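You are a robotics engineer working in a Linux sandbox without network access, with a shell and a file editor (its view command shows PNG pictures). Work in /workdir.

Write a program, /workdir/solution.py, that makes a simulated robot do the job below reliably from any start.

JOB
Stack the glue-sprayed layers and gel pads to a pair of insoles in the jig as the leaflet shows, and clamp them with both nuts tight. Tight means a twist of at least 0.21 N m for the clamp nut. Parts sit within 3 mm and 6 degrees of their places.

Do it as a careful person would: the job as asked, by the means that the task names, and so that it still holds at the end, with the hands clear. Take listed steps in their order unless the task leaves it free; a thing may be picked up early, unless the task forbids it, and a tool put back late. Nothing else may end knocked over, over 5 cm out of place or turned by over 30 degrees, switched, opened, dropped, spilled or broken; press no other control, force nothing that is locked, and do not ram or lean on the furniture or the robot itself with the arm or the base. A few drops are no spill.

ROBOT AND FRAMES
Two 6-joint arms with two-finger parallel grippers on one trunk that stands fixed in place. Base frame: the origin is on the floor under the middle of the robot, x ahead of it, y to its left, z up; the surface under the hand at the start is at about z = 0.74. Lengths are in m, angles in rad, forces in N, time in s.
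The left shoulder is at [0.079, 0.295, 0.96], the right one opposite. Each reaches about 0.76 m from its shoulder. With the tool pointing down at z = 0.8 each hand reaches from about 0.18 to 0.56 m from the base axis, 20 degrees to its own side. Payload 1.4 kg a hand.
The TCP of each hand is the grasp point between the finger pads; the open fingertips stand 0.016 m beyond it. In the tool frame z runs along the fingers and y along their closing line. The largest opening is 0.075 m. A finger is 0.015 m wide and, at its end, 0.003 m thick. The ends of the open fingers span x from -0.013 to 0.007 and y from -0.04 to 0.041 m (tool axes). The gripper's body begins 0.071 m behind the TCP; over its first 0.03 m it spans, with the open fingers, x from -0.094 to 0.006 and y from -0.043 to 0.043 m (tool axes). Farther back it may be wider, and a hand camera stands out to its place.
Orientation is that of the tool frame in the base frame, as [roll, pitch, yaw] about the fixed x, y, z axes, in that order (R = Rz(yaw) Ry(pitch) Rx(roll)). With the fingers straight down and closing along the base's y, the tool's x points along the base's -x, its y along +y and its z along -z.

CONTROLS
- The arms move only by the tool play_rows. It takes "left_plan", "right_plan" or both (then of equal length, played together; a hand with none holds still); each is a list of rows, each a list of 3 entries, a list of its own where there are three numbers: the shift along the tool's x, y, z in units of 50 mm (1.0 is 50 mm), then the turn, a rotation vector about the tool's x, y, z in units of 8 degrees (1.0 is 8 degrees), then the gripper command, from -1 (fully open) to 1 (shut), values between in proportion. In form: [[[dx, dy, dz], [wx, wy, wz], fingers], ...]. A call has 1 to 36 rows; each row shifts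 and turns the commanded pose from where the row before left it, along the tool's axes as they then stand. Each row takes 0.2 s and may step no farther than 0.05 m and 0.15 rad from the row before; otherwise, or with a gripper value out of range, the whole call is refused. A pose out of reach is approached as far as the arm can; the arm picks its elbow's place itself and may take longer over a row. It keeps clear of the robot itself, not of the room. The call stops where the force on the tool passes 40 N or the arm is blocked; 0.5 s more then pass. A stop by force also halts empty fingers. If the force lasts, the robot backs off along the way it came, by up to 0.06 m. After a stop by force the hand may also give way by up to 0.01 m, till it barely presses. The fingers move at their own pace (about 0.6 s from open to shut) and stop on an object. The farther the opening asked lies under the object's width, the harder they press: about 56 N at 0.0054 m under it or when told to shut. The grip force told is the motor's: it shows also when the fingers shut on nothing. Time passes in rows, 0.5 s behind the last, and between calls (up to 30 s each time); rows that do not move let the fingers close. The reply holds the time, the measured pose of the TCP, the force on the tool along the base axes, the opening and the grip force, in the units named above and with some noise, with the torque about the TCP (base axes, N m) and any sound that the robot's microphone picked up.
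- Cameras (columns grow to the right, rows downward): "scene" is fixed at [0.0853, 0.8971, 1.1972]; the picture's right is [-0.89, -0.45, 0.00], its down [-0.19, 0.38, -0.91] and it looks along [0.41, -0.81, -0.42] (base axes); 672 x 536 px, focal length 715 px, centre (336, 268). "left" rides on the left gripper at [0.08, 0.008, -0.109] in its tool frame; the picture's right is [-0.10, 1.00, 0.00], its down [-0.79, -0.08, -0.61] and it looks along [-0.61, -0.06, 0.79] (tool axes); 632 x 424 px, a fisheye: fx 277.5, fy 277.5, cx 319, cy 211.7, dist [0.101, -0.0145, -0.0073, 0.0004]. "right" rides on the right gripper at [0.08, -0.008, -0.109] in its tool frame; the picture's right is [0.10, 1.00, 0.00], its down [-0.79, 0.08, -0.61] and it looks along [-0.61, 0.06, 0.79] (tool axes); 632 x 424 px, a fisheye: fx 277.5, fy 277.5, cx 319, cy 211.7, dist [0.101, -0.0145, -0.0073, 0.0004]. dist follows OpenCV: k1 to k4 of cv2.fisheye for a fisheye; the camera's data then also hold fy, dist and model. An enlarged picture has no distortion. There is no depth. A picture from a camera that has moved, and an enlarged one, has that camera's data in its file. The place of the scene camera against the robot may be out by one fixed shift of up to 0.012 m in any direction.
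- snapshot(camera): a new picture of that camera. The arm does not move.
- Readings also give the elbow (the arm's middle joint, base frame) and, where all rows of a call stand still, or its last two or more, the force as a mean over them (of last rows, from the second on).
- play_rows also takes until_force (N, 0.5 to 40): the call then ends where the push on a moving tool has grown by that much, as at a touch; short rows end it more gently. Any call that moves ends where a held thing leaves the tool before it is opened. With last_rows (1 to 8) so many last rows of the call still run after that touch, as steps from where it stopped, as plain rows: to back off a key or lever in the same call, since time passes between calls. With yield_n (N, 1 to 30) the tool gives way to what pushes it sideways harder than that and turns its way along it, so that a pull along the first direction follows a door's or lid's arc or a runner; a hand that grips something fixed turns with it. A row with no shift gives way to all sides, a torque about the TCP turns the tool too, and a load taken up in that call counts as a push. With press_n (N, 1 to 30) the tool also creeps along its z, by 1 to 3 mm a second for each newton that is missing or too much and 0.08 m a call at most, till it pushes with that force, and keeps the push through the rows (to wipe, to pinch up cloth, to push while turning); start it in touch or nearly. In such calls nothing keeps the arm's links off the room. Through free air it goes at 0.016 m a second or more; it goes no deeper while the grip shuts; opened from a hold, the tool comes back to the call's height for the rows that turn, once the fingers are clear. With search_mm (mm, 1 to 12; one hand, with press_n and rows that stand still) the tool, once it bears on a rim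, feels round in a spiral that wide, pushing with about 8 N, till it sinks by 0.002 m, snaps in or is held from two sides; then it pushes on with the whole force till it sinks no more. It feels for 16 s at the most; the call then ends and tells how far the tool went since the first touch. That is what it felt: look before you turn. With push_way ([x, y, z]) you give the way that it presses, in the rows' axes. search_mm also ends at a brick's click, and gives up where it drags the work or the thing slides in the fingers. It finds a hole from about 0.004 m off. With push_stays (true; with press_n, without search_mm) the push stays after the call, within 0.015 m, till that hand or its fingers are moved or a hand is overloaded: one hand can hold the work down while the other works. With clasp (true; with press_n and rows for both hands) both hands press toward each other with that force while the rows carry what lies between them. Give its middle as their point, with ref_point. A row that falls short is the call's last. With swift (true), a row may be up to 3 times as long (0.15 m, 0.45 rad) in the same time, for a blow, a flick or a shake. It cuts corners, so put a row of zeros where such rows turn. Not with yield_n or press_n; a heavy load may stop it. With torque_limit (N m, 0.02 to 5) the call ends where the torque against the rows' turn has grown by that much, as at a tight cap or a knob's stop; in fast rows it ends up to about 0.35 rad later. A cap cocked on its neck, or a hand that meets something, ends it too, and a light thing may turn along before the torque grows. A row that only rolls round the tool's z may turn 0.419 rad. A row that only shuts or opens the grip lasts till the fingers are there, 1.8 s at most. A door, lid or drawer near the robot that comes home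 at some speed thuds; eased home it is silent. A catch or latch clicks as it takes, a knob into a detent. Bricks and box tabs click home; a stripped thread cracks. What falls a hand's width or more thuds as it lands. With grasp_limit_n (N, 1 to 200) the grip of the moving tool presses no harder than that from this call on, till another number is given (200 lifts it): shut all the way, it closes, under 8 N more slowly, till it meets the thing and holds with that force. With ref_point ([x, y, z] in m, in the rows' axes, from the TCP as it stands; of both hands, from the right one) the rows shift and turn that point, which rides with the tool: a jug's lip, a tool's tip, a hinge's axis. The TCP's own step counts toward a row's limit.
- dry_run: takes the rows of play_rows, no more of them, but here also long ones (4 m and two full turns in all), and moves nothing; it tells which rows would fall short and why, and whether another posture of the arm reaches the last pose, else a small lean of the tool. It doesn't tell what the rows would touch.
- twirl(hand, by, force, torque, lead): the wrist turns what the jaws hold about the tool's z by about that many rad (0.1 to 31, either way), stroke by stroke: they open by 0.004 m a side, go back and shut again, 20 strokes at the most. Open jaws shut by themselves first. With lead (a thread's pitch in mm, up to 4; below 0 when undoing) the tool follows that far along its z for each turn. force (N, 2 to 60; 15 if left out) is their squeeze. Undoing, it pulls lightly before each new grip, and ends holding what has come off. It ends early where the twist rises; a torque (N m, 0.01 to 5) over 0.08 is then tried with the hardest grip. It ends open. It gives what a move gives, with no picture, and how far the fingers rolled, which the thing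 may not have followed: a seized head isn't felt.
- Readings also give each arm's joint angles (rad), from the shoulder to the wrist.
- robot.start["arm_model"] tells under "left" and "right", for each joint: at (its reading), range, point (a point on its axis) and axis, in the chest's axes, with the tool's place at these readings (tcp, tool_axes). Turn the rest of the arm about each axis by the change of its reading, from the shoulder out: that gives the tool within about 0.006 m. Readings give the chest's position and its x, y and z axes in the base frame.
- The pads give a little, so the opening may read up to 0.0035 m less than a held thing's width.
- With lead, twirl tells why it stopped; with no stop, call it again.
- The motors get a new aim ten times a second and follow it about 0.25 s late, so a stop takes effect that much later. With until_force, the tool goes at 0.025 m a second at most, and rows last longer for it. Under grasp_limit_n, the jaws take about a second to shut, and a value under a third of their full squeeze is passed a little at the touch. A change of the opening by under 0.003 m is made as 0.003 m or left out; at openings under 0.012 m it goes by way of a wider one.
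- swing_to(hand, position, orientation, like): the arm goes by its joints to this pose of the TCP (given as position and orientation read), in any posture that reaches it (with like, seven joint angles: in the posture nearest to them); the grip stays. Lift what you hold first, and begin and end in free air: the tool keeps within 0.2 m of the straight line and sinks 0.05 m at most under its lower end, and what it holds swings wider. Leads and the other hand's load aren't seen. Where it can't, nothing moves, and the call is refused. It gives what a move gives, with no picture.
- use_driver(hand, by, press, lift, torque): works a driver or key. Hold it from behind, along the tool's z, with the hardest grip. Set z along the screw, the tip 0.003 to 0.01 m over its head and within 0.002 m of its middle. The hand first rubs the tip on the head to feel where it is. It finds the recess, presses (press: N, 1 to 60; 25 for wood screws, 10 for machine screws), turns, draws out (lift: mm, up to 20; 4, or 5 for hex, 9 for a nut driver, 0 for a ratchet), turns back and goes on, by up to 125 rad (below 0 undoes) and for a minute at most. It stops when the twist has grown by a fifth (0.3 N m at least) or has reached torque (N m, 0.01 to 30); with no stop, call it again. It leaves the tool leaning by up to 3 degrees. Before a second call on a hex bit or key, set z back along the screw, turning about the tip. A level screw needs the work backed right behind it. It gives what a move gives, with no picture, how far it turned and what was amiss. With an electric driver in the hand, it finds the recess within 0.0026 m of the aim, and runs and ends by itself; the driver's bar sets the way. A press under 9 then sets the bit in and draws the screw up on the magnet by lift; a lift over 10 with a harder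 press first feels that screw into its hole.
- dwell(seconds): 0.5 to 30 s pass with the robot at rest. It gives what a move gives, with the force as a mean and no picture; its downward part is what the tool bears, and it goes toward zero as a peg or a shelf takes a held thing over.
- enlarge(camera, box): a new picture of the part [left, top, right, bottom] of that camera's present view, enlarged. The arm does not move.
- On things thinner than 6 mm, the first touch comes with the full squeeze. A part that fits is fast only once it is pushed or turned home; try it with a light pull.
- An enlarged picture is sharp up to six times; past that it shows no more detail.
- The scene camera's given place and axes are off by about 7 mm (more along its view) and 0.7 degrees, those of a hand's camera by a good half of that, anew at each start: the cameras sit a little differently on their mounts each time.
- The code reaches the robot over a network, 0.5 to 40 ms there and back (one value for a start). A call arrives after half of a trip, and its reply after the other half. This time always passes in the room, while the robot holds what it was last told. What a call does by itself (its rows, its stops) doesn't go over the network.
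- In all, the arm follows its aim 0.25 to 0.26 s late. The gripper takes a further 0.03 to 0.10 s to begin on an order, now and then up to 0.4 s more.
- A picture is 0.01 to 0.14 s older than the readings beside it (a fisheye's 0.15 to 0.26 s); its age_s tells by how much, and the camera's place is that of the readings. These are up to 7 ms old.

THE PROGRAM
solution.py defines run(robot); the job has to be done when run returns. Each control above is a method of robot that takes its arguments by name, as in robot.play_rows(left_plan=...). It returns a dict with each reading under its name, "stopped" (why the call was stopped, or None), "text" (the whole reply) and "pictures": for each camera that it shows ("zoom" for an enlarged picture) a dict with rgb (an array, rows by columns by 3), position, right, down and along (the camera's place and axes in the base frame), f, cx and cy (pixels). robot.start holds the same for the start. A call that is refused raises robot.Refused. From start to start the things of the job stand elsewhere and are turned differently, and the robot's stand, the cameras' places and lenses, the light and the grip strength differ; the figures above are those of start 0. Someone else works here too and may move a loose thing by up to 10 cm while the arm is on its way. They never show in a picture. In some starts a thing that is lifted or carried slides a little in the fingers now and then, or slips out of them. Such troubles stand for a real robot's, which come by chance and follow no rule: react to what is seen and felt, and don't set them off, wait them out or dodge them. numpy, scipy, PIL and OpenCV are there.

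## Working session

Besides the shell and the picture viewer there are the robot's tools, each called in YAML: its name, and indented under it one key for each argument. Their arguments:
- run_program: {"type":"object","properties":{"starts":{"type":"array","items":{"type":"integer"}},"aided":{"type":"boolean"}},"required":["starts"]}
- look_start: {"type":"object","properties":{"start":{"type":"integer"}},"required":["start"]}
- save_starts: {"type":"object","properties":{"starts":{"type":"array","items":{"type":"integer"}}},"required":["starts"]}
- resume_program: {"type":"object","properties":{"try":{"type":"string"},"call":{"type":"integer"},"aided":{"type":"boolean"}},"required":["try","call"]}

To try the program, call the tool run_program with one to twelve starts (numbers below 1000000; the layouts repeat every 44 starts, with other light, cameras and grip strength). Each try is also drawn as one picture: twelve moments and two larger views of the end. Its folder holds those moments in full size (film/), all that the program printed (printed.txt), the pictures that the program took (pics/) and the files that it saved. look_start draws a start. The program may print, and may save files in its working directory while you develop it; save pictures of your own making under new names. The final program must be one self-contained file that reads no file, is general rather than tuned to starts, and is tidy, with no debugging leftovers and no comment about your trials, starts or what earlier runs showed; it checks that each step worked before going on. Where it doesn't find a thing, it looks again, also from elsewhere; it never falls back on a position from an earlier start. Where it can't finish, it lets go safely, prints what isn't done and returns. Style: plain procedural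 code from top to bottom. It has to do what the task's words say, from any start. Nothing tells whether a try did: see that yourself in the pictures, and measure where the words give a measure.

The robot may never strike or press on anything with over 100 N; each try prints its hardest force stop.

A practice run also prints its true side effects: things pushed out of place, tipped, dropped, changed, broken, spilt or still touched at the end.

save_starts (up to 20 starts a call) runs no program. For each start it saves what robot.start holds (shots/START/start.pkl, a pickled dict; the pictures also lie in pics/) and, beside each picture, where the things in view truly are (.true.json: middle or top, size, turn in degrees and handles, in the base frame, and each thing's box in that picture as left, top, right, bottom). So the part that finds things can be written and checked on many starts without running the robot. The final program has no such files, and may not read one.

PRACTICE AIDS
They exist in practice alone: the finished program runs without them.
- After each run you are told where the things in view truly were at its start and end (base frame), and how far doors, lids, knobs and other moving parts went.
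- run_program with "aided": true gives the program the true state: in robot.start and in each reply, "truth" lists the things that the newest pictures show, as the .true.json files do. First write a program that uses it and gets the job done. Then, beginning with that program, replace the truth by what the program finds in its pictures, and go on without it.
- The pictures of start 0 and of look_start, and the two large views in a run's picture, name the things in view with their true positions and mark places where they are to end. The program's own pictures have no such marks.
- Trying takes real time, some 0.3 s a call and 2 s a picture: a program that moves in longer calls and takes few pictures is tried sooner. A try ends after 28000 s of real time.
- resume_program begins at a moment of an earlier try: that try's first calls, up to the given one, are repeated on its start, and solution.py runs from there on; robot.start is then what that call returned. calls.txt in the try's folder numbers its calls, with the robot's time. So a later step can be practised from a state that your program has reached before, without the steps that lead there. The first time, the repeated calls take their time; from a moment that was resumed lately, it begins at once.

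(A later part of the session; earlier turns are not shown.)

```bash
cd /workdir; cat src/survey.py src/find.py
```

```text
# ---------------------------------------------------------------- the survey

FAST, EASY, SLOW = 0.04, 0.02, 0.008
STEADY, ROUGH = loose(1.0 * MM, 0.003), loose(2.0 * MM, 0.008)


def tool_at(position, heading=0.0, tilt=0.0):
    return frame(position, pointing(heading, tilt))


def add_tray(side):
    """Enters a tray with its parts, in the middle of the region where it is sought."""
    sign, tray = SIDE[side], side + " tray"
    THINGS[tray] = {"shape": tray_shape(sign), "pose": flat(0.59, 0.31 * sign, TABLE), "on": None}
    for kind in THICK:
        THINGS[f"{side} {kind}"] = {"shape": part_shape(kind, sign), "on": tray,
                                    "pose": THINGS[tray]["pose"] @ tray_place(kind, sign)}


def find_tray(view, side):
    """Finds a tray in a view whose camera is only roughly known, and levels the camera by it."""
    tray, reported = side + " tray", view["pose"]
    for _ in range(4):
        add_tray(side)
        names, view["pose"] = carried_by(tray), reported
        for spread, tries in (([0.17, 0.15, 0.01, 0.04, 0.04, 0.12], 9000), ([0.02, 0.02, 0.02, 0.07, 0.07, 0.06], 1500)):
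            pivot = THINGS[tray]["pose"] @ frame((-0.07, 0, 0))
            shift_thing(tray, search([view], THINGS, names, pivot, spread, tries)[0])
        found = THINGS[tray]["pose"]
        level = displaced(reported, np.r_[0, 0, 0, np.cross(found[:3, 2], (0, 0, 1))]) @ inverse(reported) @ found
        motion = flat(*level[:2, 3], TABLE, yaw_of(level)) @ inverse(found)
        shift_thing(tray, motion)
        view["pose"] = motion @ view["pose"]
        seen = fit([view], THINGS, names, {}, loose(0.02, 0.1), (8, 5, 3, 3))[0]
        LOG('tray', side, seen)
        if sum(count > 15 and share > 0.75 for count, share in seen.values()) >= 5:
            return True
    return False


def find_jig(view, middle):
    """Finds the jig near the middle, whichever way round it stands."""
    THINGS["jig"] = {"shape": jig_shape(), "on": None}
    best = (0, flat(*middle, TABLE))
    for attempt, quarter in enumerate((0, 2, 1, 3, 0, 2, 1, 3)):
        THINGS["jig"]["pose"] = flat(*middle, TABLE, quarter * np.pi / 2)
        for spread, tries in (([0.06, 0.04, 0, 0, 0, 0.15], 1500), ([0.008, 0.008, 0, 0, 0, 0.04], 300)):
            shift_thing("jig", search([view], THINGS, ["jig"], THINGS["jig"]["pose"], spread, tries)[0])
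        count, share = fit([view], THINGS, ["jig"], {"jig": lying(0.01, 0.1)}, STEADY / 100)[0]["jig"]
        LOG('jig', quarter, count, share)
        if count > 100 and share > best[0]:
            best = (share, THINGS["jig"]["pose"])
        if best[0] > (0.85 if attempt < 3 else 0.75):
            break
    THINGS["jig"]["pose"] = best[1]
    return best[0] > 0.65


def in_reach(hand, pose):
    """The pose, drawn toward the middle of the arm's range, and then tilted outward, as far as is needed to reach it."""
    outward = (pose[:3, 3] - ARM_BASE[hand]) * [1, 1, 0]
    inward, axis = unit(outward) * np.sign(0.33 - np.linalg.norm(outward)), np.cross(unit(outward), (0, 0, 1))
    for tilt in np.arange(0, 40, 10) * DEG:
        for way in np.arange(0, 0.3, 0.01):
            near = displaced(pose, np.r_[way * inward, tilt * axis])
            if joints_for(hand, near, 0.07) is not None:
                return near
    raise Mishap(f"the {hand} hand can't get near {np.round(pose[:3, 3], 3)}")


def in_view(seen):
    return sum(count for count, _ in seen.values())


def matched(seen):
    """The share of all edge samples in sight that a fit has matched."""
    counts, shares = np.transpose([(1, 0), *seen.values()])
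    return counts @ shares / counts.sum()


def find_camera(view, names, spread):
    """Finds the camera's true pose from things whose places are known."""
    for share in (1, 0.3):
        motion = search([view], THINGS, names, frame(view["pose"][:3, 3]), spread * share, int(2500 * share))[0]
        move_camera([view], inverse(motion))
    seen = fit([view], THINGS, names, {}, spread, (8, 5, 3, 3))[0]
    LOG('camera', view["hand"], matched(seen), difference(view["pose"], tool_pose(view["hand"]) @ camera_mount(view["hand"])) * 1000)
    return in_view(seen) > 200 and matched(seen) > 0.6


def survey_pose(hand, x, y, z, heading, tilt):
    place = apply(THINGS[hand + " tray"]["pose"], (x, y * SIDE[hand], z))
    return in_reach(hand, tool_at(place, heading * SIDE[hand] * DEG, tilt * DEG))


def survey(robot):
    """Finds the trays and the jig, and calibrates both arms and their cameras against them."""
    reply = robot.dwell(seconds=1.5)
    for hand in HANDS:
        ARMS[hand] = new_arm(hand, reply, make_view(robot.snapshot(camera=hand)["pictures"][hand]))
    for hand in HANDS:
        for x, y in ((0.43, 0.29), (0.47, 0.2), (0.4, 0.38)):
            swing(robot, hand, solve_arm(hand, tool_at((x, y * SIDE[hand], 0.95), 0, 18 * DEG)))
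            view = take_view(robot, hand, margin=14)
            if find_tray(view, hand):
                break
        else:
            raise Unfinished(f"the {hand} tray isn't found")
        learn_arm(view)
    move_hands(robot, {hand: [(survey_pose(hand, -0.11, -0.16, 0.15, -30, 20), FAST)] for hand in HANDS})
    jig = None
    for hand in HANDS:
        learn_fingers(robot, hand)
        view, tray = take_view(robot, hand, wait=0), hand + " tray"
        find_camera(view, carried_by(tray), loose(0.012, 0.04))
        if not find_jig(view, THINGS[tray]["pose"][:2, 3] - (0.026, 0.311 * SIDE[hand])):
            raise Unfinished("the jig isn't found")
        if jig is not None:
            motion = jig @ inverse(THINGS["jig"]["pose"])
            shift_thing(tray, motion)
            shift_thing("jig", motion)
            view["pose"] = motion @ view["pose"]
            ARMS[hand]["sightings"] = [(angles, motion @ pose) for angles, pose in ARMS[hand]["sightings"]]
        jig = THINGS["jig"]["pose"]
        learn_arm(view)
        SHOW(view)
    for number, place in enumerate([(-0.06, -0.13, 0.11, -10, 30), (-0.08, 0.06, 0.13, -75, 10),
                                    (-0.1, -0.02, 0.13, 60, 0), (-0.18, -0.14, 0.14, 0, -5)]):
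        for hand in HANDS:
            ARMS[hand]["opening"] = 0.035
        move_hands(robot, {hand: [(survey_pose(hand, *place), FAST)] for hand in HANDS})
        time.sleep(0.6)
        for hand in HANDS:
            if number == 0:
                learn_fingers(robot, hand)
            view = take_view(robot, hand, wait=0)
            if find_camera(view, carried_by(hand + " tray") + ["jig"], loose(0.01, 0.03)):
                learn_arm(view)
            SHOW(view)
    LOG('errors', {hand: ARMS[hand]["errors"] * 1000 for hand in HANDS})


def follow(view, base):
    """Seeks the jig or a tray, with all that is on it, where the view doesn't show it in its place."""
    names, was = carried_by(base), THINGS[base]["pose"]
    for extent, tries in (([0.015, 0.015, 0, 0, 0, 0.08], 1000), ([0.11, 0.11, 0, 0, 0, 0.4], 15000)):
        for spread in ((extent, tries), ([0.006, 0.006, 0, 0, 0, 0.04], 300)):
            shift_thing(base, search([view], THINGS, names, THINGS[base]["pose"], *spread)[0])
        seen = fit([view], THINGS, names, {base: lying(0.005, 0.05)}, STEADY)[0]
        LOG('FOLLOW', base, in_view(seen), matched(seen), offset(base, was))
        if in_view(seen) > 150 and matched(seen) > 0.7 and seen[base][1] > 0.6:
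            if np.linalg.norm(difference(THINGS[base]["pose"], was) / loose(0.01, 0.1)) > 1:
                raise Mishap(f"the {base} has moved")
            return
        shift_thing(base, was @ inverse(THINGS[base]["pose"]))


def look(robot, hand, free=None, zoom=None):
    """Takes a picture (with zoom, also an enlarged one round that point) and fits the camera and the free things."""
    ARMS[hand]["rest"] = np.eye(4)
    view, free = take_view(robot, hand), free or {}
    before = tool_pose(hand)
    known = [name for name in THINGS if np.linalg.norm((THINGS[name]["pose"] - tool_pose(hand))[:2, 3]) < 0.4
             and THINGS[name]["on"] not in HANDS and name not in free]
    expected = view["pose"]
    seen = fit([view], THINGS, known, {}, ROUGH, (7, 4))[0]
    if matched(seen) < 0.55:
        move_camera([view], expected @ inverse(view["pose"]))
        if not find_camera(view, known, 2 * ROUGH):
            move_camera([view], expected @ inverse(view["pose"]))
        seen = fit([view], THINGS, known, {}, ROUGH / 3, (4,))[0]
    for base in ("jig", hand + " tray"):
        group = {name: seen[name] for name in carried_by(base) if name in seen}
        if in_view(group) > 150 and matched(group) < 0.45 and base in seen and seen[base][1] < 0.55:
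            follow(view, base)
            seen = fit([view], THINGS, known, {}, ROUGH / 3, (4,))[0]
    known = [name for name in known if seen[name][1] > 0.4]
    free = {**({"jig": lying(0.5 * MM, 0.003)} if "jig" in known else {}), **free}
    names = list(dict.fromkeys(known + list(free))) or ["jig"]
    view["seen"] = fit([view], THINGS, names, free, ROUGH / 2, (7, 4, 3))[0]
    trust_view(view)
    LOG('look', hand, difference(tool_pose(hand), before) * 1000, view["seen"], 'ODD', {n: s for n, s in seen.items() if n not in known})
    SHOW(view)
    if zoom is not None:
        wide, view = view, take_view(robot, hand, zoom, wait=0)
        view["seen"] = fit([view, wide], THINGS, names, free, ROUGH / 2, (8, 5, 3))[0]
        trust_view(view)
        LOG('look zoom', hand, difference(tool_pose(hand), before) * 1000, view["seen"])
        SHOW(view)
    return view


# ---------------------------------------------------------------- finding loose things

# What sets each kind off from its surroundings: weights of the logarithms of red, green and blue.
TINT = {"board": (1.2, -1, 0), "foam": (-0.6, 1, 0), "cover": (-1, -0.3, 0.9), "block": (1, 0, -0.7),
        "heel": (-1, 0, 1), "arch": (1, -1.4, 0.4), "ball": (1, 0, -1), "toe": (-0.7, 1, -0.3),
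        "bar": (1, -1.6, 0.6), "nut": (-0.6, 1.6, -1)}
CELL = 2 * MM


def is_small(name):
    return kind_of(name) in (*PAD_SIZE, "nut")


def middle_of(name):
    return apply(THINGS[name]["pose"], (0, 0, np.mean(THINGS[name]["shape"]["slabs"][0]["z"])))


def lean_of(name):
    return np.arccos(np.clip(THINGS[name]["pose"][2, 2], -1, 1))


def shows(view, name, share=0.55):
    return view["seen"][name][0] > 12 and view["seen"][name][1] > share


def lose(name):
    """Takes a thing out of the model until it is found again, near where it last was."""
    if "sought at" not in THINGS[name]:
        THINGS[name].update({"sought at": middle_of(name), "pose": frame((-1, 0, 0)), "on": None})


def refit(view, name, pivot, extent, spread):
    """Seeks a thing that the view doesn't show well within the extent round its pose."""
    if not shows(view, name, 0.7):
        shift_thing(name, search([view], THINGS, [name], pivot, extent, 3000)[0])
        view["seen"].update(fit([view], THINGS, [name], {name: spread}, STEADY / 100)[0])
        trust_view(view)


def best_fit(view, name, guesses, spread, reaches):
    """Fits a thing from each of the guesses and keeps the best; returns the share of its edges that is matched."""
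    thing, results = THINGS[name], []
    for thing["pose"] in guesses:
        count, share = fit([view], THINGS, [name], {name: spread}, STEADY / 1000, reaches)[0][name]
        results.append(((share - 0.7) * count, share, thing["pose"]))
    _, share, thing["pose"] = max(results, key=lambda result: result[0])
    return share


def colour_seeds(view, name, middle, half, count):
    """(Contrast, place, yaw) of the spots within half (m, x and y) of the middle that have the thing's colour and outline."""
    outline = THINGS[name]["shape"]["slabs"][0]
    border = int(np.linalg.norm(outline["points"], axis=1).max() / CELL) + 6
    nx, ny = (np.array(half) / CELL).astype(int) + border
    grid = np.dstack([*np.mgrid[-nx:nx + 1, -ny:ny + 1] * CELL + np.reshape(middle[:2], (2, 1, 1)),
                      np.full((2 * nx + 1, 2 * ny + 1), TABLE + 0.016)])
    pixels = project(view, grid)
    twins = [THINGS[other] for other in THINGS if kind_of(other) == kind_of(name)]
    eye = view["pose"][:3, 3]
    taken = hidden(eye + 1.2 * (grid.reshape(-1, 3) - eye), eye, twins).reshape(grid.shape[:2])
    usable = (sample(view["free"], pixels) > 250) & (cv2.dilate(taken.astype(np.uint8), np.ones((3, 3))) == 0)
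    if not usable.any():
        return []
    tint = np.log(sample(view["smooth"], pixels) + 12) @ np.float32(TINT[kind_of(name)])
    tint[~usable] = np.median(tint[usable])
    wider = cv2.getStructuringElement(cv2.MORPH_ELLIPSE, (int(np.ptp(outline["points"][:, 1]) / CELL) + 10,) * 2)
    tint = cv2.morphologyEx(cv2.GaussianBlur(tint, (0, 0), 1), cv2.MORPH_TOPHAT, wider) * usable
    patch = np.dstack(np.mgrid[-border:border + 1, -border:border + 1]) * CELL
    yaws, scores = np.arange(0, 2 * np.pi, 4 / border), []
    for yaw in yaws:
        inside = (depth_inside(outline, patch @ turn((0, 0, yaw))[:2, :2]) > 0).astype(np.float32)
        ring = cv2.dilate(inside, np.ones((9, 9))) - cv2.dilate(inside, np.ones((3, 3)))
        scores.append(cv2.filter2D(tint, -1, inside / inside.sum() - ring / ring.sum())[border:-border, border:-border])
    best, seeds = np.max(scores, 0), []
    for _ in range(count):
        i, j = np.unravel_index(best.argmax(), best.shape)
        yaw = yaws[np.argmax([score[i, j] for score in scores])]
        seeds.append((float(best[i, j]), grid[i + border, j + border], yaw))
        cv2.ellipse(best, (int(j), int(i)), (min(border, 18), border), -yaw / DEG, 0, 360, -1, -1)
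    return seeds


def best_match(views, name, guesses, spread, tries):
    """Sets the thing to the pose, near one of the guesses, that fits the views best; returns how well it fits."""
    thing, results = THINGS[name], []
    middle = frame((0, 0, thing["shape"]["slabs"][0]["z"][1] * 0.7))
    others = {other: THINGS[other] for other in THINGS if kind_of(other) == "nut" or other == name}
    for share, keep in ((1, 4), (0.4, 2), (0.15, 1)):
        results = []
        for thing["pose"] in guesses:
            motion, score = search(views, others, [name], thing["pose"] @ middle, np.multiply(spread, share), tries)
            results.append((score, motion @ thing["pose"]))
        results.sort(key=lambda result: -result[0])
        guesses = [pose for _, pose in results[:keep]]
    thing["pose"] = guesses[0]
    return results[0][0]


def guesses_at(name, middle, yaw):
    """Poses in which a thing with its middle about there may lie; a nut may also be tipped to any side."""
    if kind_of(name) != "nut":
        return [flat(*middle + [0, 0, dz * MM], yaw) for dz in (-14, -4, 6)]
    turns = [(0, 0), (0, 180)] + [(way, tip) for tip in (45, 90, 130) for way in range(0, 360, 45)]
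    return [frame(middle, turn((0, 0, way * DEG)) @ turn((0, tip * DEG, 0))) @ frame((0, 0, -HEAD_MIDDLE))
            for way, tip in turns]


def crossing(views, points):
    """The point nearest to the sight lines from the views through the points."""
    eyes = [view["pose"][:3, 3] for view in views]
    across = [np.eye(3) - np.outer(unit(point - eye), unit(point - eye)) for point, eye in zip(points, eyes)]
    return np.linalg.solve(sum(across), sum(A @ eye for A, eye in zip(across, eyes)))


def ground_under(name):
    """The heights at which the thing may rest where it is: on the table, or on other things."""
    heights = [TABLE]
    for other, thing in THINGS.items():
        part = thing["shape"]["slabs"][0]
        if other != name and depth_inside(part, apply(inverse(thing["pose"]), middle_of(name))[:2]) > 0:
            tops = {"tray": (TRAY_TOP, RAIL_TOP), "jig": (PLATE_TOP,)}.get(kind_of(other), (part["z"][1] / MM,))
            heights += [thing["pose"][2, 3] + top * MM for top in tops]
    return np.array(heights)


def is_mistaken(view, name):
    """Whether the thing, as now placed, would just cover another loose thing in the view."""
    def sight_lines(each):
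        half, top = 0 if is_small(each) else 0.09, THINGS[each]["shape"]["slabs"][0]["z"][1]
        return unit(apply(THINGS[each]["pose"], [(-half, 0, top), (half, 0, top)]) - view["pose"][:3, 3])

    return any(np.abs(sight_lines(other) - sight_lines(name)).max() < 0.025
               for other in THINGS if other not in [name, *carried_by("jig")])


def examine(robot, hand, name, place):
    """Looks at the place from two sides, and finds how the thing would lie there; returns how well that fits."""
    small, thing, views, seeds = is_small(name), THINGS[name], [], []
    for side in (-35, 35):
        heading = radial(hand, place) + side * DEG
        travel(robot, hand, in_reach(hand, tool_at(place + [0, 0, 0.085 if small else 0.14], heading, 0)))
        view = look(robot, hand)
        seeds += colour_seeds(view, name, place, (0.03, 0.03), 1)
        if len(seeds) == len(views):
            return 0
        views.append(take_view(robot, hand, seeds[-1][1], 110, wait=0) if small else view)
    middle = crossing(views, [seed[1] for seed in seeds])
    middle[2] = np.clip(middle[2], TABLE + 0.008, TABLE + 0.07)
    spread = [0.007, 0.007, 0.007, 0.4, 0.4, 0.27] if small else [0.02, 0.01, 0.008, 0.2, 0.12, 0.1]
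    best_match(views, name, guesses_at(name, middle, max(seeds, key=lambda seed: seed[0])[2]), spread, 600)
    for view in views:
        fit([view], THINGS, [name], {}, STEADY, (8, 5, 3))
    score = best_match(views, name, [thing["pose"]], np.multiply(spread, 0.4), 600)
    count, share = fit(views, THINGS, [name], {name: loose(2 * MM, 0.1)}, STEADY / 100, (8, 5, 3, 3))[0][name]
    LOG('EXAMINE', name, [s[0] for s in seeds], (middle - middle_of(name)) * 1000, score, count, share, (thing["pose"][:3, 3] - [0, 0, TABLE]) * 1000, 'lean', lean_of(name) / DEG, yaw_of(thing["pose"]) / DEG)
    SHOW(views[-1])
    if lean_of(name) < 30 * DEG:
        leaning, top = thing["pose"], np.array([0, 0, thing["shape"]["slabs"][0]["z"][1]])
        level = best_match(views, name, [flat(*apply(leaning, top) - top, yaw_of(leaning))], np.multiply(spread, (1, 1, 1, 0, 0, 1)), 1500)
        drop = thing["pose"][2, 3] - ground_under(name)
        LOG('level', level, drop * 1000)
        if level < score - 0.08 and leaning[2, 2] < np.cos((7 if small else 2) * DEG):
            thing["pose"] = leaning
        elif np.abs(drop).min() < 4 * MM or drop[0] < 0:
            thing["pose"] = raised(thing["pose"], -drop[np.abs(drop).argmin()])
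        score = max(score, level)
    return score if count > 40 and not is_mistaken(views[0], name) else 0


def likely_places(view, name, station, expected):
    """The two spots in the view that look most like the thing, in colour and outline."""
    places, nowhere = [], THINGS[name]["pose"]
    for contrast, place, yaw in colour_seeds(view, name, station, (0.16, 0.16), 10 if is_small(name) else 5):
        if contrast > 0.05:
            outline = best_match([view], name, [flat(*place - [0, 0, 0.01], yaw)], [0.012, 0.008, 0.008, 0, 0, 0.1], 400)
            LOG('seed', name, contrast, outline, place[:2] * 1000, is_mistaken(view, name))
            if not is_mistaken(view, name):
                places.append((np.log(contrast) + 3 * outline - 4 * np.linalg.norm((place - expected)[:2]), place))
    THINGS[name]["pose"] = nowhere
    return [place for _, place in sorted(places, key=lambda each: -each[0])[:2]]


def locate(robot, hand, name):
    """Seeks a lost thing from several stations, round where it was last and on the way that it was carried."""
    thing = THINGS[name]
    if "sought at" not in thing:
        return
    last, nowhere = thing["sought at"], thing["pose"]
    first = thing.get("taken from", frame(last))[:3, 3]
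    spots = [last, first, (first + last) / 2] if np.linalg.norm((first - last)[:2]) > 0.08 else [last]
    stations = ((0, 0, 0), (0, 0.09, -40), (0, -0.09, 40), (-0.1, 0, 0), (0.08, 0, 60), (0.08, 0, -60))
    for number, (x, y, heading) in enumerate(stations):
        for spot in spots:
            station = np.array([spot[0] + x, spot[1] + y, TABLE + 0.17])
            travel(robot, hand, in_reach(hand, tool_at(station, radial(hand, station) + heading * DEG, 0)), 0.02)
            for place in likely_places(look(robot, hand), name, station, spot):
                if examine(robot, hand, name, place) > 0.7 - 0.03 * number:
                    del thing["sought at"]
                    return
                thing["pose"] = nowhere
    raise Unfinished(f"the {name} isn't found")
```

```bash
cd /workdir; cat src/handle.py; sed -n 1,370p src/steps.py
```

```text
# ---------------------------------------------------------------- picking up and letting go

TIP_HALF = 5.5 * MM
WAIST = (-34, -3.5, 9.5)
# The opening read in the grip (mm), the room added for going down round the thing (mm) and the squeeze (N).
GRIPS = {"board": (48.3, 12, 10), "foam": (48.3, 12, 10), "cover": (48.3, 12, 10), "block": (47.5, 18, 40),
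         "heel": (27.2, 13, 15), "arch": (15.2, 13, 15), "ball": (31.2, 13, 15), "toe": (19.2, 13, 15),
         "bar": (21, 15, 45), "nut": (28, 15, 30)}


def tips_at(place, tilt):
    """The tool pose with the fingertips' middle over the place, their lowest corner level with it."""
    lean = frame((0, 0, TIP_HALF * abs(np.sin(tilt))), pointing(0, tilt))
    return place @ lean @ frame(-TIP)


def pitched(pose, x, angle):
    """The pose with its far end raised by turning it about its own point x."""
    return pose @ frame((x, 0, 0), turn((0, -angle, 0))) @ frame((-x, 0, 0))


def offset(name, pose):
    """Shift (mm) and turn (degrees) of a thing from a pose, in the axes of that pose."""
    return difference(inverse(pose) @ THINGS[name]["pose"], np.eye(4)) / loose(MM, DEG)


def reaches(hand, poses):
    """Whether the hand gets to these poses from above."""
    return all(joints_for(hand, raised(pose, dz), 0.07) is not None for pose in poses for dz in (0, 0.05))


def choose_grasp(hand, name, places, goals):
    """The least tilted tool pose, at one of the places in the thing's frame, that can bring it to the goals.

    Also returns the twist that the closing fingers have to give the thing where the wrist doesn't turn far enough.
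    """
    for angle in np.array([0, 6, -6, 12, -12, 18, -18]) * DEG:
        for tilt in np.arange(0, 48, 2) * DEG:
            for place in places:
                twist, grasp = place @ flat(0, 0, 0, angle) @ inverse(place), tips_at(place, tilt)
                if reaches(hand, [pose @ grasp for pose in [THINGS[name]["pose"] @ twist, *goals]]):
                    LOG('grasp', name, tilt / DEG, angle / DEG)
                    return grasp, twist
    raise Mishap(f"the {hand} hand can't reach the {name} and its place")


def feels(hand, name):
    return abs(ARMS[hand]["width"] / MM - GRIPS[kind_of(name)][0]) < (2.5 if is_small(name) else 5)


def confirm(robot, hand, name):
    """Measures where a lying thing is, and loses it if it has been moved away."""
    spread = lying(2 * MM, 1e-6 if kind_of(name) in ("heel", "ball", "toe") else 0.03)
    view = look(robot, hand, {name: spread})
    refit(view, name, THINGS[name]["pose"], 6 * spread * (spread > 1e-5), spread)
    LOG('BEFORE', name, view["seen"][name])
    if not shows(view, name):
        lose(name)
        raise Mishap(f"the {name} isn't where it was")


def pick(robot, hand, name, grasp, twist=np.eye(4)):
    """Takes a thing, with the tool at the grasp (a pose in the thing's frame)."""
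    arm, thing = ARMS[hand], THINGS[name]
    width, room, squeeze = GRIPS[kind_of(name)]
    above = raised(thing["pose"] @ twist @ grasp, thing["shape"]["slabs"][0]["z"][1] + 0.012)
    travel(robot, hand, above, (width + room) * MM)
    confirm(robot, hand, name)
    move(robot, hand, (thing["pose"] @ twist @ grasp, SLOW))
    settle(robot, hand, thing["pose"] @ twist @ grasp, (1.5, 1.6, 0.8) if is_small(name) else (4, 2.5, 1.5))
    set_fingers(robot, hand, 0, grasp_limit_n=squeeze)
    LOG('GRIP', name, arm["width"] * 1000)
    if not feels(hand, name):
        set_fingers(robot, hand, (width + room) * MM)
        lose(name)
        raise Mishap(f"the fingers missed the {name}")
    grip = inverse(tool_pose(hand)) @ thing["pose"] @ twist
    arm.update(holds=name, grasp=grasp, grip=frame((0, -apply(grip @ grasp, TIP)[1], 0)) @ grip)
    thing["on"] = hand
    if "taken from" not in thing or np.abs(offset(name, THINGS["jig"]["pose"])[:2]).max() > 115:
        thing["taken from"] = thing["pose"] @ twist


def holding_at(hand, pose):
    """The tool pose that puts the held thing at the pose."""
    return pose @ inverse(ARMS[hand]["grip"])


def square_up(hand):
    """Keeps of a held thing's turn in the grip only what the two flat fingers leave free."""
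    arm = ARMS[hand]
    top = np.array([0, 0, THINGS[arm["holds"]]["shape"]["slabs"][0]["z"][1]])
    kept = turn_vector((arm["grasp"] @ arm["grip"])[:3, :3]) * [kind_of(arm["holds"]) in PAD_SIZE, 1, 0]
    arm["grip"] = frame(apply(arm["grip"], top), arm["grasp"][:3, :3].T @ turn(kept)) @ frame(-top)
    note_joints(hand, arm["joints"])


def check_load(robot, hand, beside=None):
    """Measures how the held thing sits in the fingers, also where it has slid in them."""
    arm, name = ARMS[hand], ARMS[hand]["holds"]
    pad = kind_of(name) in PAD_SIZE
    grip, spread = arm["grip"], loose(1 * MM, 0.06) if pad else loose(2 * MM, 0.03)
    view = look(robot, hand, {name: spread, **(beside or {})}, zoom=middle_of(name) if pad else None)
    if not shows(view, name, 0.9 if pad else 0.7):
        pivot = tool_pose(hand) @ frame(0.8 * TIP)
        guesses, THINGS[name]["pose"] = [THINGS[name]["pose"]], tool_pose(hand) @ grip
        for extent in ([0.003, 0.001, 0.002, 0.05, 0.08, 0.03], [0.012, 0.002, 0.006, 0.1, 0.3, 0.1]):
            guesses.append(search([view], THINGS, [name], pivot, extent, 3000)[0] @ THINGS[name]["pose"])
        view["seen"][name] = (view["seen"][name][0], best_fit(view, name, guesses, spread, (7, 4, 3)))
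        trust_view(view)
    if is_small(name) or name == "bar":
        square_up(hand)
    LOG('LOAD', name, view["seen"][name], difference(arm["grip"] @ arm["grasp"] @ frame(TIP), frame(TIP)) / loose(MM, DEG), arm["width"] * 1000)
    if not (feels(hand, name) and shows(view, name, 0.45)):
        raise Mishap(f"the {name} doesn't sit right in the fingers")
    return view


def let_go(robot, hand, support=None, room=8):
    name = ARMS[hand]["holds"]
    THINGS[name]["on"], ARMS[hand]["holds"] = support, None
    set_fingers(robot, hand, min(ARMS[hand]["width"] + room * MM, 0.075))


def put_down(robot, hand, pose):
    """Sets the held thing down on the table or a tray."""
    name = ARMS[hand]["holds"]
    travel(robot, hand, holding_at(hand, raised(pose, 0.02)))
    check_load(robot, hand)
    move(robot, hand, (holding_at(hand, raised(pose, -1 * MM)), SLOW))
    LOG('PUT', name, offset(name, pose))
    let_go(robot, hand, room=14)
    THINGS[name]["pose"] = frame(np.r_[THINGS[name]["pose"][:2, 3], pose[2, 3]], pose[:3, :3])


def put_back(robot, hand):
    """Lets go of the held thing where it last lay outside the jig."""
    name = ARMS[hand]["holds"]
    travel(robot, hand, raised(THINGS[name]["taken from"] @ ARMS[hand]["grasp"], 2 * MM))
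    let_go(robot, hand, room=14)
    lose(name)


# ---------------------------------------------------------------- the lay-up

LEVEL = {"board": 14, "foam": 17, "cover": 22, "block": 25, "bar": 39, "nut": 47}


def seat(name):
    """Where a layer, block or pad belongs."""
    side, kind = name.split()
    if kind in CUT_OUTS:
        x, y = CUT_OUTS[kind]
        return THINGS[side + " foam"]["pose"] @ flat(x * MM, y * SIDE[side] * MM, 0)
    return THINGS["jig"]["pose"] @ flat(NEST[0] * MM, NEST[1] * SIDE[side] * MM, LEVEL[kind] * MM)


def over_nest(name, ahead, height, pitch):
    """A layer's pose with its heel that far ahead of its seat and that high over the table (mm), toe raised."""
    return pitched(seat(name) @ frame((ahead * MM, 0, (height - LEVEL[kind_of(name)]) * MM)), -0.09, pitch * DEG)


def waist_grasp(hand, name, goal):
    """A grasp across the waist of a layer or block, from heel or toe, that can bring it to the goal."""
    side, kind = name.split()
    x, y, yaw = np.multiply(WAIST, (MM, SIDE[side] * MM, SIDE[side] * DEG))
    height = 4 if kind == "block" else THICK[kind] - 6.5 if THINGS[name]["on"] == side + " tray" else -1.5
    places = [flat(x, y, height * MM, yaw + back) for back in (0, np.pi)]
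    return choose_grasp(hand, name, places, [frame((0.008, 0, 0)) @ pitched(goal, x, tip * DEG) for tip in (-4, 4)])


def turn_across(robot, hand, name):
    """Lays a sole across the arm's line, from where the wrist can turn it either way; a layer rests on the block."""
    side, kind = name.split()
    block = side + " block"
    if kind == "block":
        rest = THINGS[side + " tray"]["pose"] @ tray_place(kind, SIDE[side])
    else:
        locate(robot, hand, block)
        travel(robot, hand, in_reach(hand, tool_at(middle_of(block) + [0, 0, 0.1])))
        confirm(robot, hand, block)
        rest = THINGS[block]["pose"] @ flat(0, 0, THICK["block"] * MM, np.pi)
    waist = rest @ frame((WAIST[0] * MM, 0, 0))
    angle = wrap(2 * (radial(hand, waist[:3, 3]) - yaw_of(rest) - WAIST[2] * SIDE[side] * DEG) + np.pi) / 2
    goal = waist @ flat(0, 0, 0, np.clip(angle, -0.35, 0.35)) @ frame((-WAIST[0] * MM, -WAIST[1] * SIDE[side] * MM, 0))
    pick(robot, hand, name, *waist_grasp(hand, name, goal))
    put_down(robot, hand, goal)


def lower_sole(robot, hand, name, height):
    """Lowers the held sole between the pins, heel first, and rocks it where it catches on one."""
    low = over_nest(name, -2, height, 0)
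    heel, tool = low @ frame((-0.09, 0, 0)), holding_at(hand, low)
    move(robot, hand, (holding_at(hand, over_nest(name, 3, 30.5, 4)), SLOW),
         (holding_at(hand, over_nest(name, -3, 30.5, 4)), SLOW / 2), (tool, SLOW / 2))
    for size in (0, 1, 1.7):
        if size:
            bear(robot, hand, [(heel @ flat(0, 0, 0, share * 1.2 * DEG) @ inverse(heel) @ tool, 0.4 * share * low[:3, 1])
                               for share in size * np.sin(np.arange(1, 13) * np.pi / 6)])
        check_load(robot, hand)
        ends = apply(THINGS[name]["pose"], [(0.09, 0, 0), (-0.09, 0, 0)])[:, 2] - TABLE
        LOG('DOWN', name, offset(name, seat(name)), ends * 1000)
        if ends.max() < (PIN_TOP - 3) * MM:
            return
    raise Mishap(f"the {name} has caught on a pin")


def lay_sole(robot, hand, name):
    """Lays a layer or a press block in the middle of its nest."""
    if not ARMS[hand]["holds"]:
        locate(robot, hand, name)
        try:
            grasp = waist_grasp(hand, name, seat(name))
        except Mishap:
            turn_across(robot, hand, name)
            grasp = waist_grasp(hand, name, seat(name))
        pick(robot, hand, name, *grasp)
    travel(robot, hand, holding_at(hand, over_nest(name, 3, 44, 4)))
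    check_load(robot, hand)
    for k in range(5):
        off = offset(name, over_nest(name, 3, 39, 4))
        heel, ball = off[1] + off[5] * DEG * np.array([-90, 40])
        LOG('hover', k, off, heel, ball)
        if abs(heel) < 1.5 and abs(ball) < 0.8 and abs(off[0]) < 3:
            break
        nudge(robot, hand, holding_at(hand, over_nest(name, 3, 39, 4)))
    tips = apply(inverse(ARMS[hand]["grip"]), TIP + [(TIP_HALF, 0, 0), (-TIP_HALF, 0, 0)])
    lower_sole(robot, hand, name, LEVEL[kind_of(name)] + np.clip(0.7 - tips[:, 2].min() / MM, 1.5, 5))
    for _ in range(3):
        off = offset(name, seat(name))[:2]
        LOG('centre', off)
        if np.hypot(*off) < 1.1:
            break
        nudge(robot, hand, frame(-seat(name)[:3, :2] @ off * 0.8 * MM) @ tool_pose(hand))
    let_go(robot, hand, "jig")
    THINGS[name]["pose"] = seat(name)
    rise(robot, hand)
    view = look(robot, hand, {name: lying(2 * MM, 0.02)})
    off = offset(name, seat(name))
    LOG('PLACED', name, off, view["seen"][name])
    if not shows(view, name, 0.6) or np.hypot(*off[:2]) > 3 or abs(off[5]) > 4:
        lose(name)
        raise Mishap(f"the {name} doesn't lie flat in its nest")


def facing(hand, pose, symmetry):
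    """The pose of a thing that looks the same that many times round, turned to point away from the arm."""
    return pose @ flat(0, 0, 0, 2 * np.pi / symmetry * np.round(
        (radial(hand, pose[:3, 3]) / 2 - yaw_of(pose)) * symmetry / (2 * np.pi)))


def over_cut_out(hand, name, ahead, height, pitch):
    """A pad's pose with its near edge that far ahead of its place and above it (mm), far edge raised."""
    place = facing(hand, seat(name), 2) @ flat(0, 0, 0, THINGS[name]["turn"]) @ frame((ahead * MM, 0, height * MM))
    return pitched(place, -PAD_SIZE[kind_of(name)][0] / 2 * MM, pitch * DEG)


def touching(hand, point):
    """The least tilted tool pose with the fingertips on the point."""
    for tilt in np.arange(0, 48, 2) * DEG:
        pose = tips_at(flat(*point, radial(hand, point) / 2), tilt)
        if reaches(hand, [frame((0.012, 0, 0)) @ pose]):
            return pose
    raise Mishap(f"the {hand} hand doesn't reach {np.round(point, 3)}")


def is_empty(view, name):
    """Whether the view shows the foot of the wall in a pad's cut-out."""
    foam = THINGS[name]["on"]
    rows = visible_edges(view, {foam: THINGS[foam]}, [foam])[foam]
    within = apply(inverse(seat(name)) @ THINGS[foam]["pose"], rows[:, :3])
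    rows = rows[(rows[:, 2] == 0) & (depth_inside(THINGS[name]["shape"]["slabs"][0], 0.85 * within[:, :2]) > 0)]
    LOG('empty', len(rows), len(rows) and np.mean(np.abs(measure(view, THINGS[foam]["pose"], rows, 5)[2]) < 1.5))
    return len(rows) > 5 and np.mean(np.abs(measure(view, THINGS[foam]["pose"], rows, 5)[2]) < 1.5) > 0.8


def is_flush(robot, hand, name):
    """Whether a pad lies flush in its cut-out; if not, finds how it leans on the rim or lies on the foam, or loses it."""
    pad, (length, width) = THINGS[name], PAD_SIZE[kind_of(name)]
    spin = 1 if length > width else 1e-6
    pad.pop("sought at", None)
    pad.update(on=name.split()[0] + " foam", pose=seat(name))
    view = look(robot, hand, {pad["on"]: lying(1 * MM, 0.01)}, zoom=middle_of(name))
    home, pad["pose"] = seat(name), raised(seat(name), 5 * MM)
    guesses = [search([view], THINGS, [name], pad["pose"], [0.018, 0.018, 0, 0, 0, 0.4 * spin])[0] @ pad["pose"]]
    for angle in np.arange(12) * np.pi / 6:
        way = np.array([np.cos(angle), np.sin(angle), 0])
        span = width + (length - width) * abs(way[0])
        for out, lean in [(0.5, 0)] + [(out, 5 / (span - out)) for out in (1, 3, 6)]:
            guesses.append(home @ frame((out * way + [0, 0, lean * span / 2]) * MM, turn(np.cross(way, (0, 0, lean)))))
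    share = best_fit(view, name, guesses, np.array([1.5 * MM, 1.5 * MM, 0.5 * MM, 0.05, 0.05, 0.04 * spin]), (10, 6, 4, 3))
    rim = inverse(raised(home, 5 * MM))
    outline, eye = apply(rim @ pad["pose"], visible_edges(view, THINGS, [name])[name][:, :3]), apply(rim, view["pose"][:3, 3])
    x, y, _ = (outline + (eye - outline) * outline[:, 2:] / (outline[:, 2:] - eye[2])).T / MM
    astray = np.abs(np.hypot(np.maximum(np.abs(x) - (length - width) / 2, 0), y) - width / 2) > 2
    LOG('PAD', name, share, astray.mean(), offset(name, home))
    if share < 0.68 or (astray.mean() < 0.05 and is_empty(view, name)):
        lose(name)
    elif astray.mean() < 0.05:
        pad["pose"] = home
        return True
    return False


def push_in(robot, hand, name):
    """Pushes the raised edge of a leaning pad off the rim of its cut-out, and presses the pad home."""
    goal, (length, width) = apply(seat(name), (0, 0, 5 * MM)), PAD_SIZE[kind_of(name)]
    way = unit((goal - middle_of(name) + 0.02 * THINGS[name]["pose"][:3, 2]) * [1, 1, 0])
    end = goal - seat(name)[:3, 0] * (way @ seat(name)[:3, 0]) ** 3 * (length - width) / 2 * MM
    rim = touching(hand, end - way * width / 2 * MM)

    def tips(inward, height):
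        return frame((inward * way + [0, 0, height]) * MM) @ rim

    ARMS[hand]["opening"] = 0
    move(robot, hand, (tips(-14, 14), EASY), (tips(-14, 2.5), SLOW))
    settle(robot, hand, tips(-14, 1.5), (2, 2, 1.2))
    bear(robot, hand, [(tips(inward, 1.2), 0.2 * way) for inward in (-11, -8, -5, -2)])
    LOG('pushed', miss(hand, tips(0, 0)), way)
    move(robot, hand, (tips(-9, 3), SLOW), (tips(-4, 12), SLOW), (tips(5, 10), SLOW))
    bear(robot, hand, [(tips(5, height), [0, 0, -force]) for height, force in ((6, 0), (3, 0), (0, 1), (0, 2.5), (0, 2.5))])
    LOG('pressed', miss(hand, tips(5, 0)))
    move(robot, hand, (tips(5, 25), EASY))
    set_fingers(robot, hand, 0.04)


def dip_pad(robot, hand, name):
    """Dips the held pad's near edge into its cut-out and draws it against the wall; returns whether it has caught."""
    pitch = 20
    place = over_cut_out(hand, name, 0, 0, 0)

    def go(steps):
        bear(robot, hand, [(holding_at(hand, over_cut_out(hand, name, ahead, height, pitch)), place[:3, :3] @ [-back, 0, -down])
                           for ahead, height, back, down in steps])
        edge = [-PAD_SIZE[kind_of(name)][0] / 2 * MM, 0, 0]
        LOG('pad', (apply(inverse(place) @ THINGS[name]["pose"], edge) - edge) / MM)
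        return (apply(inverse(place) @ THINGS[name]["pose"], edge) - edge) / MM

    move(robot, hand, (holding_at(hand, over_cut_out(hand, name, 4.5, 11, pitch)), EASY))
    check_load(robot, hand, {name.split()[0] + " foam": lying(1 * MM, 0.01)})
    settle(robot, hand, holding_at(hand, over_cut_out(hand, name, 4.5, 8, pitch)), (1.5, 1.2, 4))
    ahead, aside, height = go([(4.5, 5, 0, 0), (4.5, 3, 0, 0), (4.5, 1.5, 0, 0.2)])
    if height > 3:
        ahead, aside, height = go([(4.5, 1, 0, 0.6)] * 2)
    if ahead < 1.5 or abs(aside) > 2.5:
        return False
    for pull in (0.5, 0.9):
        ahead, aside, height = go([(2, min(height, 1.5) - 0.3, pull / 2, 0.2), (0, min(height, 1.5) - 0.5, pull, 0.2)])
        if ahead < 2.2:
            break
    return ahead > -1.5


def seat_pad(robot, hand, name):
    """Pushes a pad that leans in its cut-out home; returns whether it lies flush."""
    for pushes in range(4):
        if is_flush(robot, hand, name):
            return True
        if pushes == 3 or lean_of(name) < 4 * DEG:
            return False
        push_in(robot, hand, name)


def pad_grasp(hand, name, angle):
    """A grasp that can bring the pad into its cut-out, coming at that angle to the sole's length."""
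    THINGS[name]["turn"] = angle
    goals = [over_cut_out(hand, name, ahead, 0, pitch) for ahead, pitch in ((10, 14), (10, 20), (-5, 22))]
    return choose_grasp(hand, name, [flat(2.5 * MM, 0, 1.2 * MM)], goals)


def lay_pad(robot, hand, name):
    """Sets a pad into its cut-out, near edge first, and sees to it that it lies flush."""
    pad = THINGS[name]
    if not ARMS[hand]["holds"]:
        if np.linalg.norm(pad.get("sought at", middle_of(name)) - seat(name)[:3, 3]) < 0.04:
            travel(robot, hand, touching(hand, apply(seat(name), (0, 0, 0.03))), 0.04)
            if seat_pad(robot, hand, name):
                return
        locate(robot, hand, name)
        pad["pose"] = facing(hand, pad["pose"], 2)
        try:
            grasp = pad_grasp(hand, name, 0)
        except Mishap:
            grasp = pad_grasp(hand, name, 0 if kind_of(name) == "arch" else -80 * DEG * SIDE[hand])
        pick(robot, hand, name, *grasp)
    travel(robot, hand, holding_at(hand, over_cut_out(hand, name, 4.5, 25, 20)))
    for _ in range(3):
        if dip_pad(robot, hand, name):
            break
    let_go(robot, hand)
    move(robot, hand, (raised(tool_pose(hand), 0.025), EASY))
    if not seat_pad(robot, hand, name):
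        raise Mishap(f"the {name} doesn't lie flush in its cut-out")


# ---------------------------------------------------------------- the clamp

# The twist (N m) at which a nut counts as tight; the wrist's friction makes up 0.1 to 0.15 of the reading.
FULL_TWIST = 0.52
NUT_ROOM = 0.054
THREAD_PITCH = 1.25


def stud_top(hand):
    """The top of the stud that the hand serves."""
    return apply(THINGS["jig"]["pose"], np.array([0, STUD_Y * SIDE[hand] * THINGS["jig"]["left stud"], STUD_TOP]) * MM)


def share_out_studs():
    """Gives each hand a stud, so that the longer of the two reaches is as short as can be."""
    longest = {}
    for THINGS["jig"]["left stud"] in (1, -1):
        longest[THINGS["jig"]["left stud"]] = max(np.linalg.norm(stud_top(hand) - ARM_BASE[hand]) for hand in HANDS)
    THINGS["jig"]["left stud"] = min(longest, key=longest.get)


def studs_abreast():
    return abs(THINGS["jig"]["pose"][0, 0]) > 0.7


def watching(hand):
    """A tool pose from which the hand's camera sees one end of the bar, as it comes over the studs, from the side."""
    if studs_abreast():
        return tool_at(stud_top(hand) + [-0.03, 0.07 * SIDE[hand], 0.04], SIDE[hand] * 45 * DEG)
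    return tool_at(THINGS["jig"]["pose"][:3, 3] + [-0.08, 0.16 * SIDE[hand], 0.1], -SIDE[hand] * 10 * DEG)


def watch_bar(robot, hand, view):
    """Measures the held bar with the other hand's camera too: its own looks along it and can't tell its ends."""
    arm, bar = ARMS[hand], THINGS["bar"]
    views = [look(robot, OTHER[hand]), view]
    shift_thing("bar", search(views[:1], THINGS, ["bar"], bar["pose"], [0.012, 0.002, 0.002, 0, 0.02, 0])[0])
    views[1]["free"][views[1]["size"][1] // 2:] = 0
    seen = fit(views, THINGS, ["bar"], {"bar": loose(2 * MM, 0.02)}, STEADY / 100)[0]
    LOG('WATCH', seen, difference(inverse(tool_pose(hand)) @ bar["pose"], arm["grip"]) / loose(MM, DEG))
    SHOW(views[0])
    arm["grip"] = inverse(tool_pose(hand)) @ bar["pose"]
    square_up(hand)


def wiggle_down(robot, hand, goal):
    """Wiggles the held bar or nut, ever harder as long as it catches on a stud, down to the goal."""
    name = ARMS[hand]["holds"]
    pattern = [(1, 0, 0), (-1, 0, 0), (0, 1, 0), (0, -1, 0), (0.5, 0, 1), (-0.5, 0, -1), (0, 0, 0)]
    ways = np.vstack([np.linspace(a, b, 4)[1:] for a, b in zip([(0, 0, 0)] + pattern, pattern)])
    for size, push, sink in ((1, 0.5, 7), (1.5, 0.6, 5), (2, 0.9, 2), (2.5, 1.1, 2), (2.5, 1.4, 2)):
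        height = offset(name, goal)[2]
        if height < 1 + size or (size == 2 and height > 20) or (size > 2 and name != "bar"):
            break
        heights = np.maximum(np.linspace(height, height - sink, len(ways)), 0)
        bear(robot, hand, [(holding_at(hand, goal @ flat(x * MM, y * MM, z * MM, yaw * 0.02 * push)),
                            goal[:3, :3] @ [push * x, push * y, -0.7]) for z, (x, y, yaw) in zip(heights, size * ways)])
        LOG('wiggle', offset(name, goal))
    off = offset(name, goal)
    if np.hypot(*off[:2]) > 8 or off[2] > 3.5:
        raise Mishap(f"the {name} hasn't gone down over the stud")


def slip_on(robot, hand, top, turned, bore, lean, depth):
    """Puts the held thing's bore over a stud: leaning, it catches the stud's rim, and is righted while it bears on it."""
    name = ARMS[hand]["holds"]

    def pose(ahead, height, pitch):
        return holding_at(hand, pitched(top @ frame((ahead * MM, 0, height * MM)), -bore / 2 * MM, pitch * DEG) @ turned)

    travel(robot, hand, pose(-3.5, 12, lean))
    for height in (12, 3):
        if height < 12:
            move(robot, hand, (pose(-3.5, height, lean), SLOW))
        view = check_load(robot, hand)
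        if name == "bar":
            watch_bar(robot, hand, view)
    stand_by(robot, OTHER[hand])
    settle(robot, hand, pose(-3.5, 2, lean), (1.3, 1.2, 2.5))
    for steps in ([(-3.5, 0, lean, 0, 0), (-3.5, -1.5, lean, 0, 0.5), (-3.5, -1.6, lean, 0, 0.8)],
                  [(0, -1.5, lean, 1.4, 1.4)] * 2,
                  [(0, -2, pitch, 0.8, 1.4) for pitch in np.linspace(lean, 0, 7)[1:]],
                  [(0, height, 0, 0, 1) for height in np.linspace(-3, -min(depth, 14), 5)]):
        bear(robot, hand, [(pose(*stop), top[:3, :3] @ [ahead, 0, -down]) for *stop, ahead, down in steps])
        LOG('slip', offset(name, top))
    wiggle_down(robot, hand, raised(top @ turned, -depth * MM))


def take_bar(robot, hand, goals):
    """Takes the bar by its middle; returns the one of the goals (either way round) that the grasp leads to."""
    bar = THINGS["bar"]
    locate(robot, hand, "bar")
    if bar["pose"][:3, 0] @ (bar["pose"][:3, 3] - ARM_BASE[hand]) < 0:
        bar["pose"] = bar["pose"] @ flat(0, 0, 0, np.pi)
    pick(robot, hand, "bar", *choose_grasp(hand, "bar", [flat(0, 0, 1.5 * MM)], goals))


def lay_bar(robot, hand, name):
    """Puts the bar over both studs and down on the blocks."""
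    top = facing(hand, raised(THINGS["jig"]["pose"], STUD_TOP * MM), 2)
    turned = flat(0, 0, 0, np.sign(radial(hand, top[:3, 3]) - yaw_of(top)) * np.pi / 2)
    goal = raised(top @ turned, (LEVEL["bar"] - STUD_TOP) * MM)
    if ARMS[hand]["holds"] != name:
        take_bar(robot, hand, [frame((0.008, 0, 0)) @ goal])
    if np.any(np.abs(offset(name, goal)) > (6, 4, 13, 10, 8, 2)):
        travel(robot, OTHER[hand], in_reach(OTHER[hand], watching(OTHER[hand])))
        slip_on(robot, hand, top, turned, BAR_HOLE, 18, STUD_TOP - LEVEL["bar"])
    else:
        wiggle_down(robot, hand, goal)
    let_go(robot, hand, "jig")
    THINGS[name]["pose"] = raised(goal, offset(name, goal)[2] * MM)
    rise(robot, hand)
    view = look(robot, hand, {name: np.array([0.5 * MM, 0.5 * MM, 3 * MM, 0.04, 0.01, 0.01])})
    ends = (apply(THINGS[name]["pose"], [(0.09, 0, 0), (-0.09, 0, 0)])[:, 2] - goal[2, 3]) / MM
    LOG('PLACED', name, offset(name, goal), ends, view["seen"][name])
    if not shows(view, name, 0.6):
```

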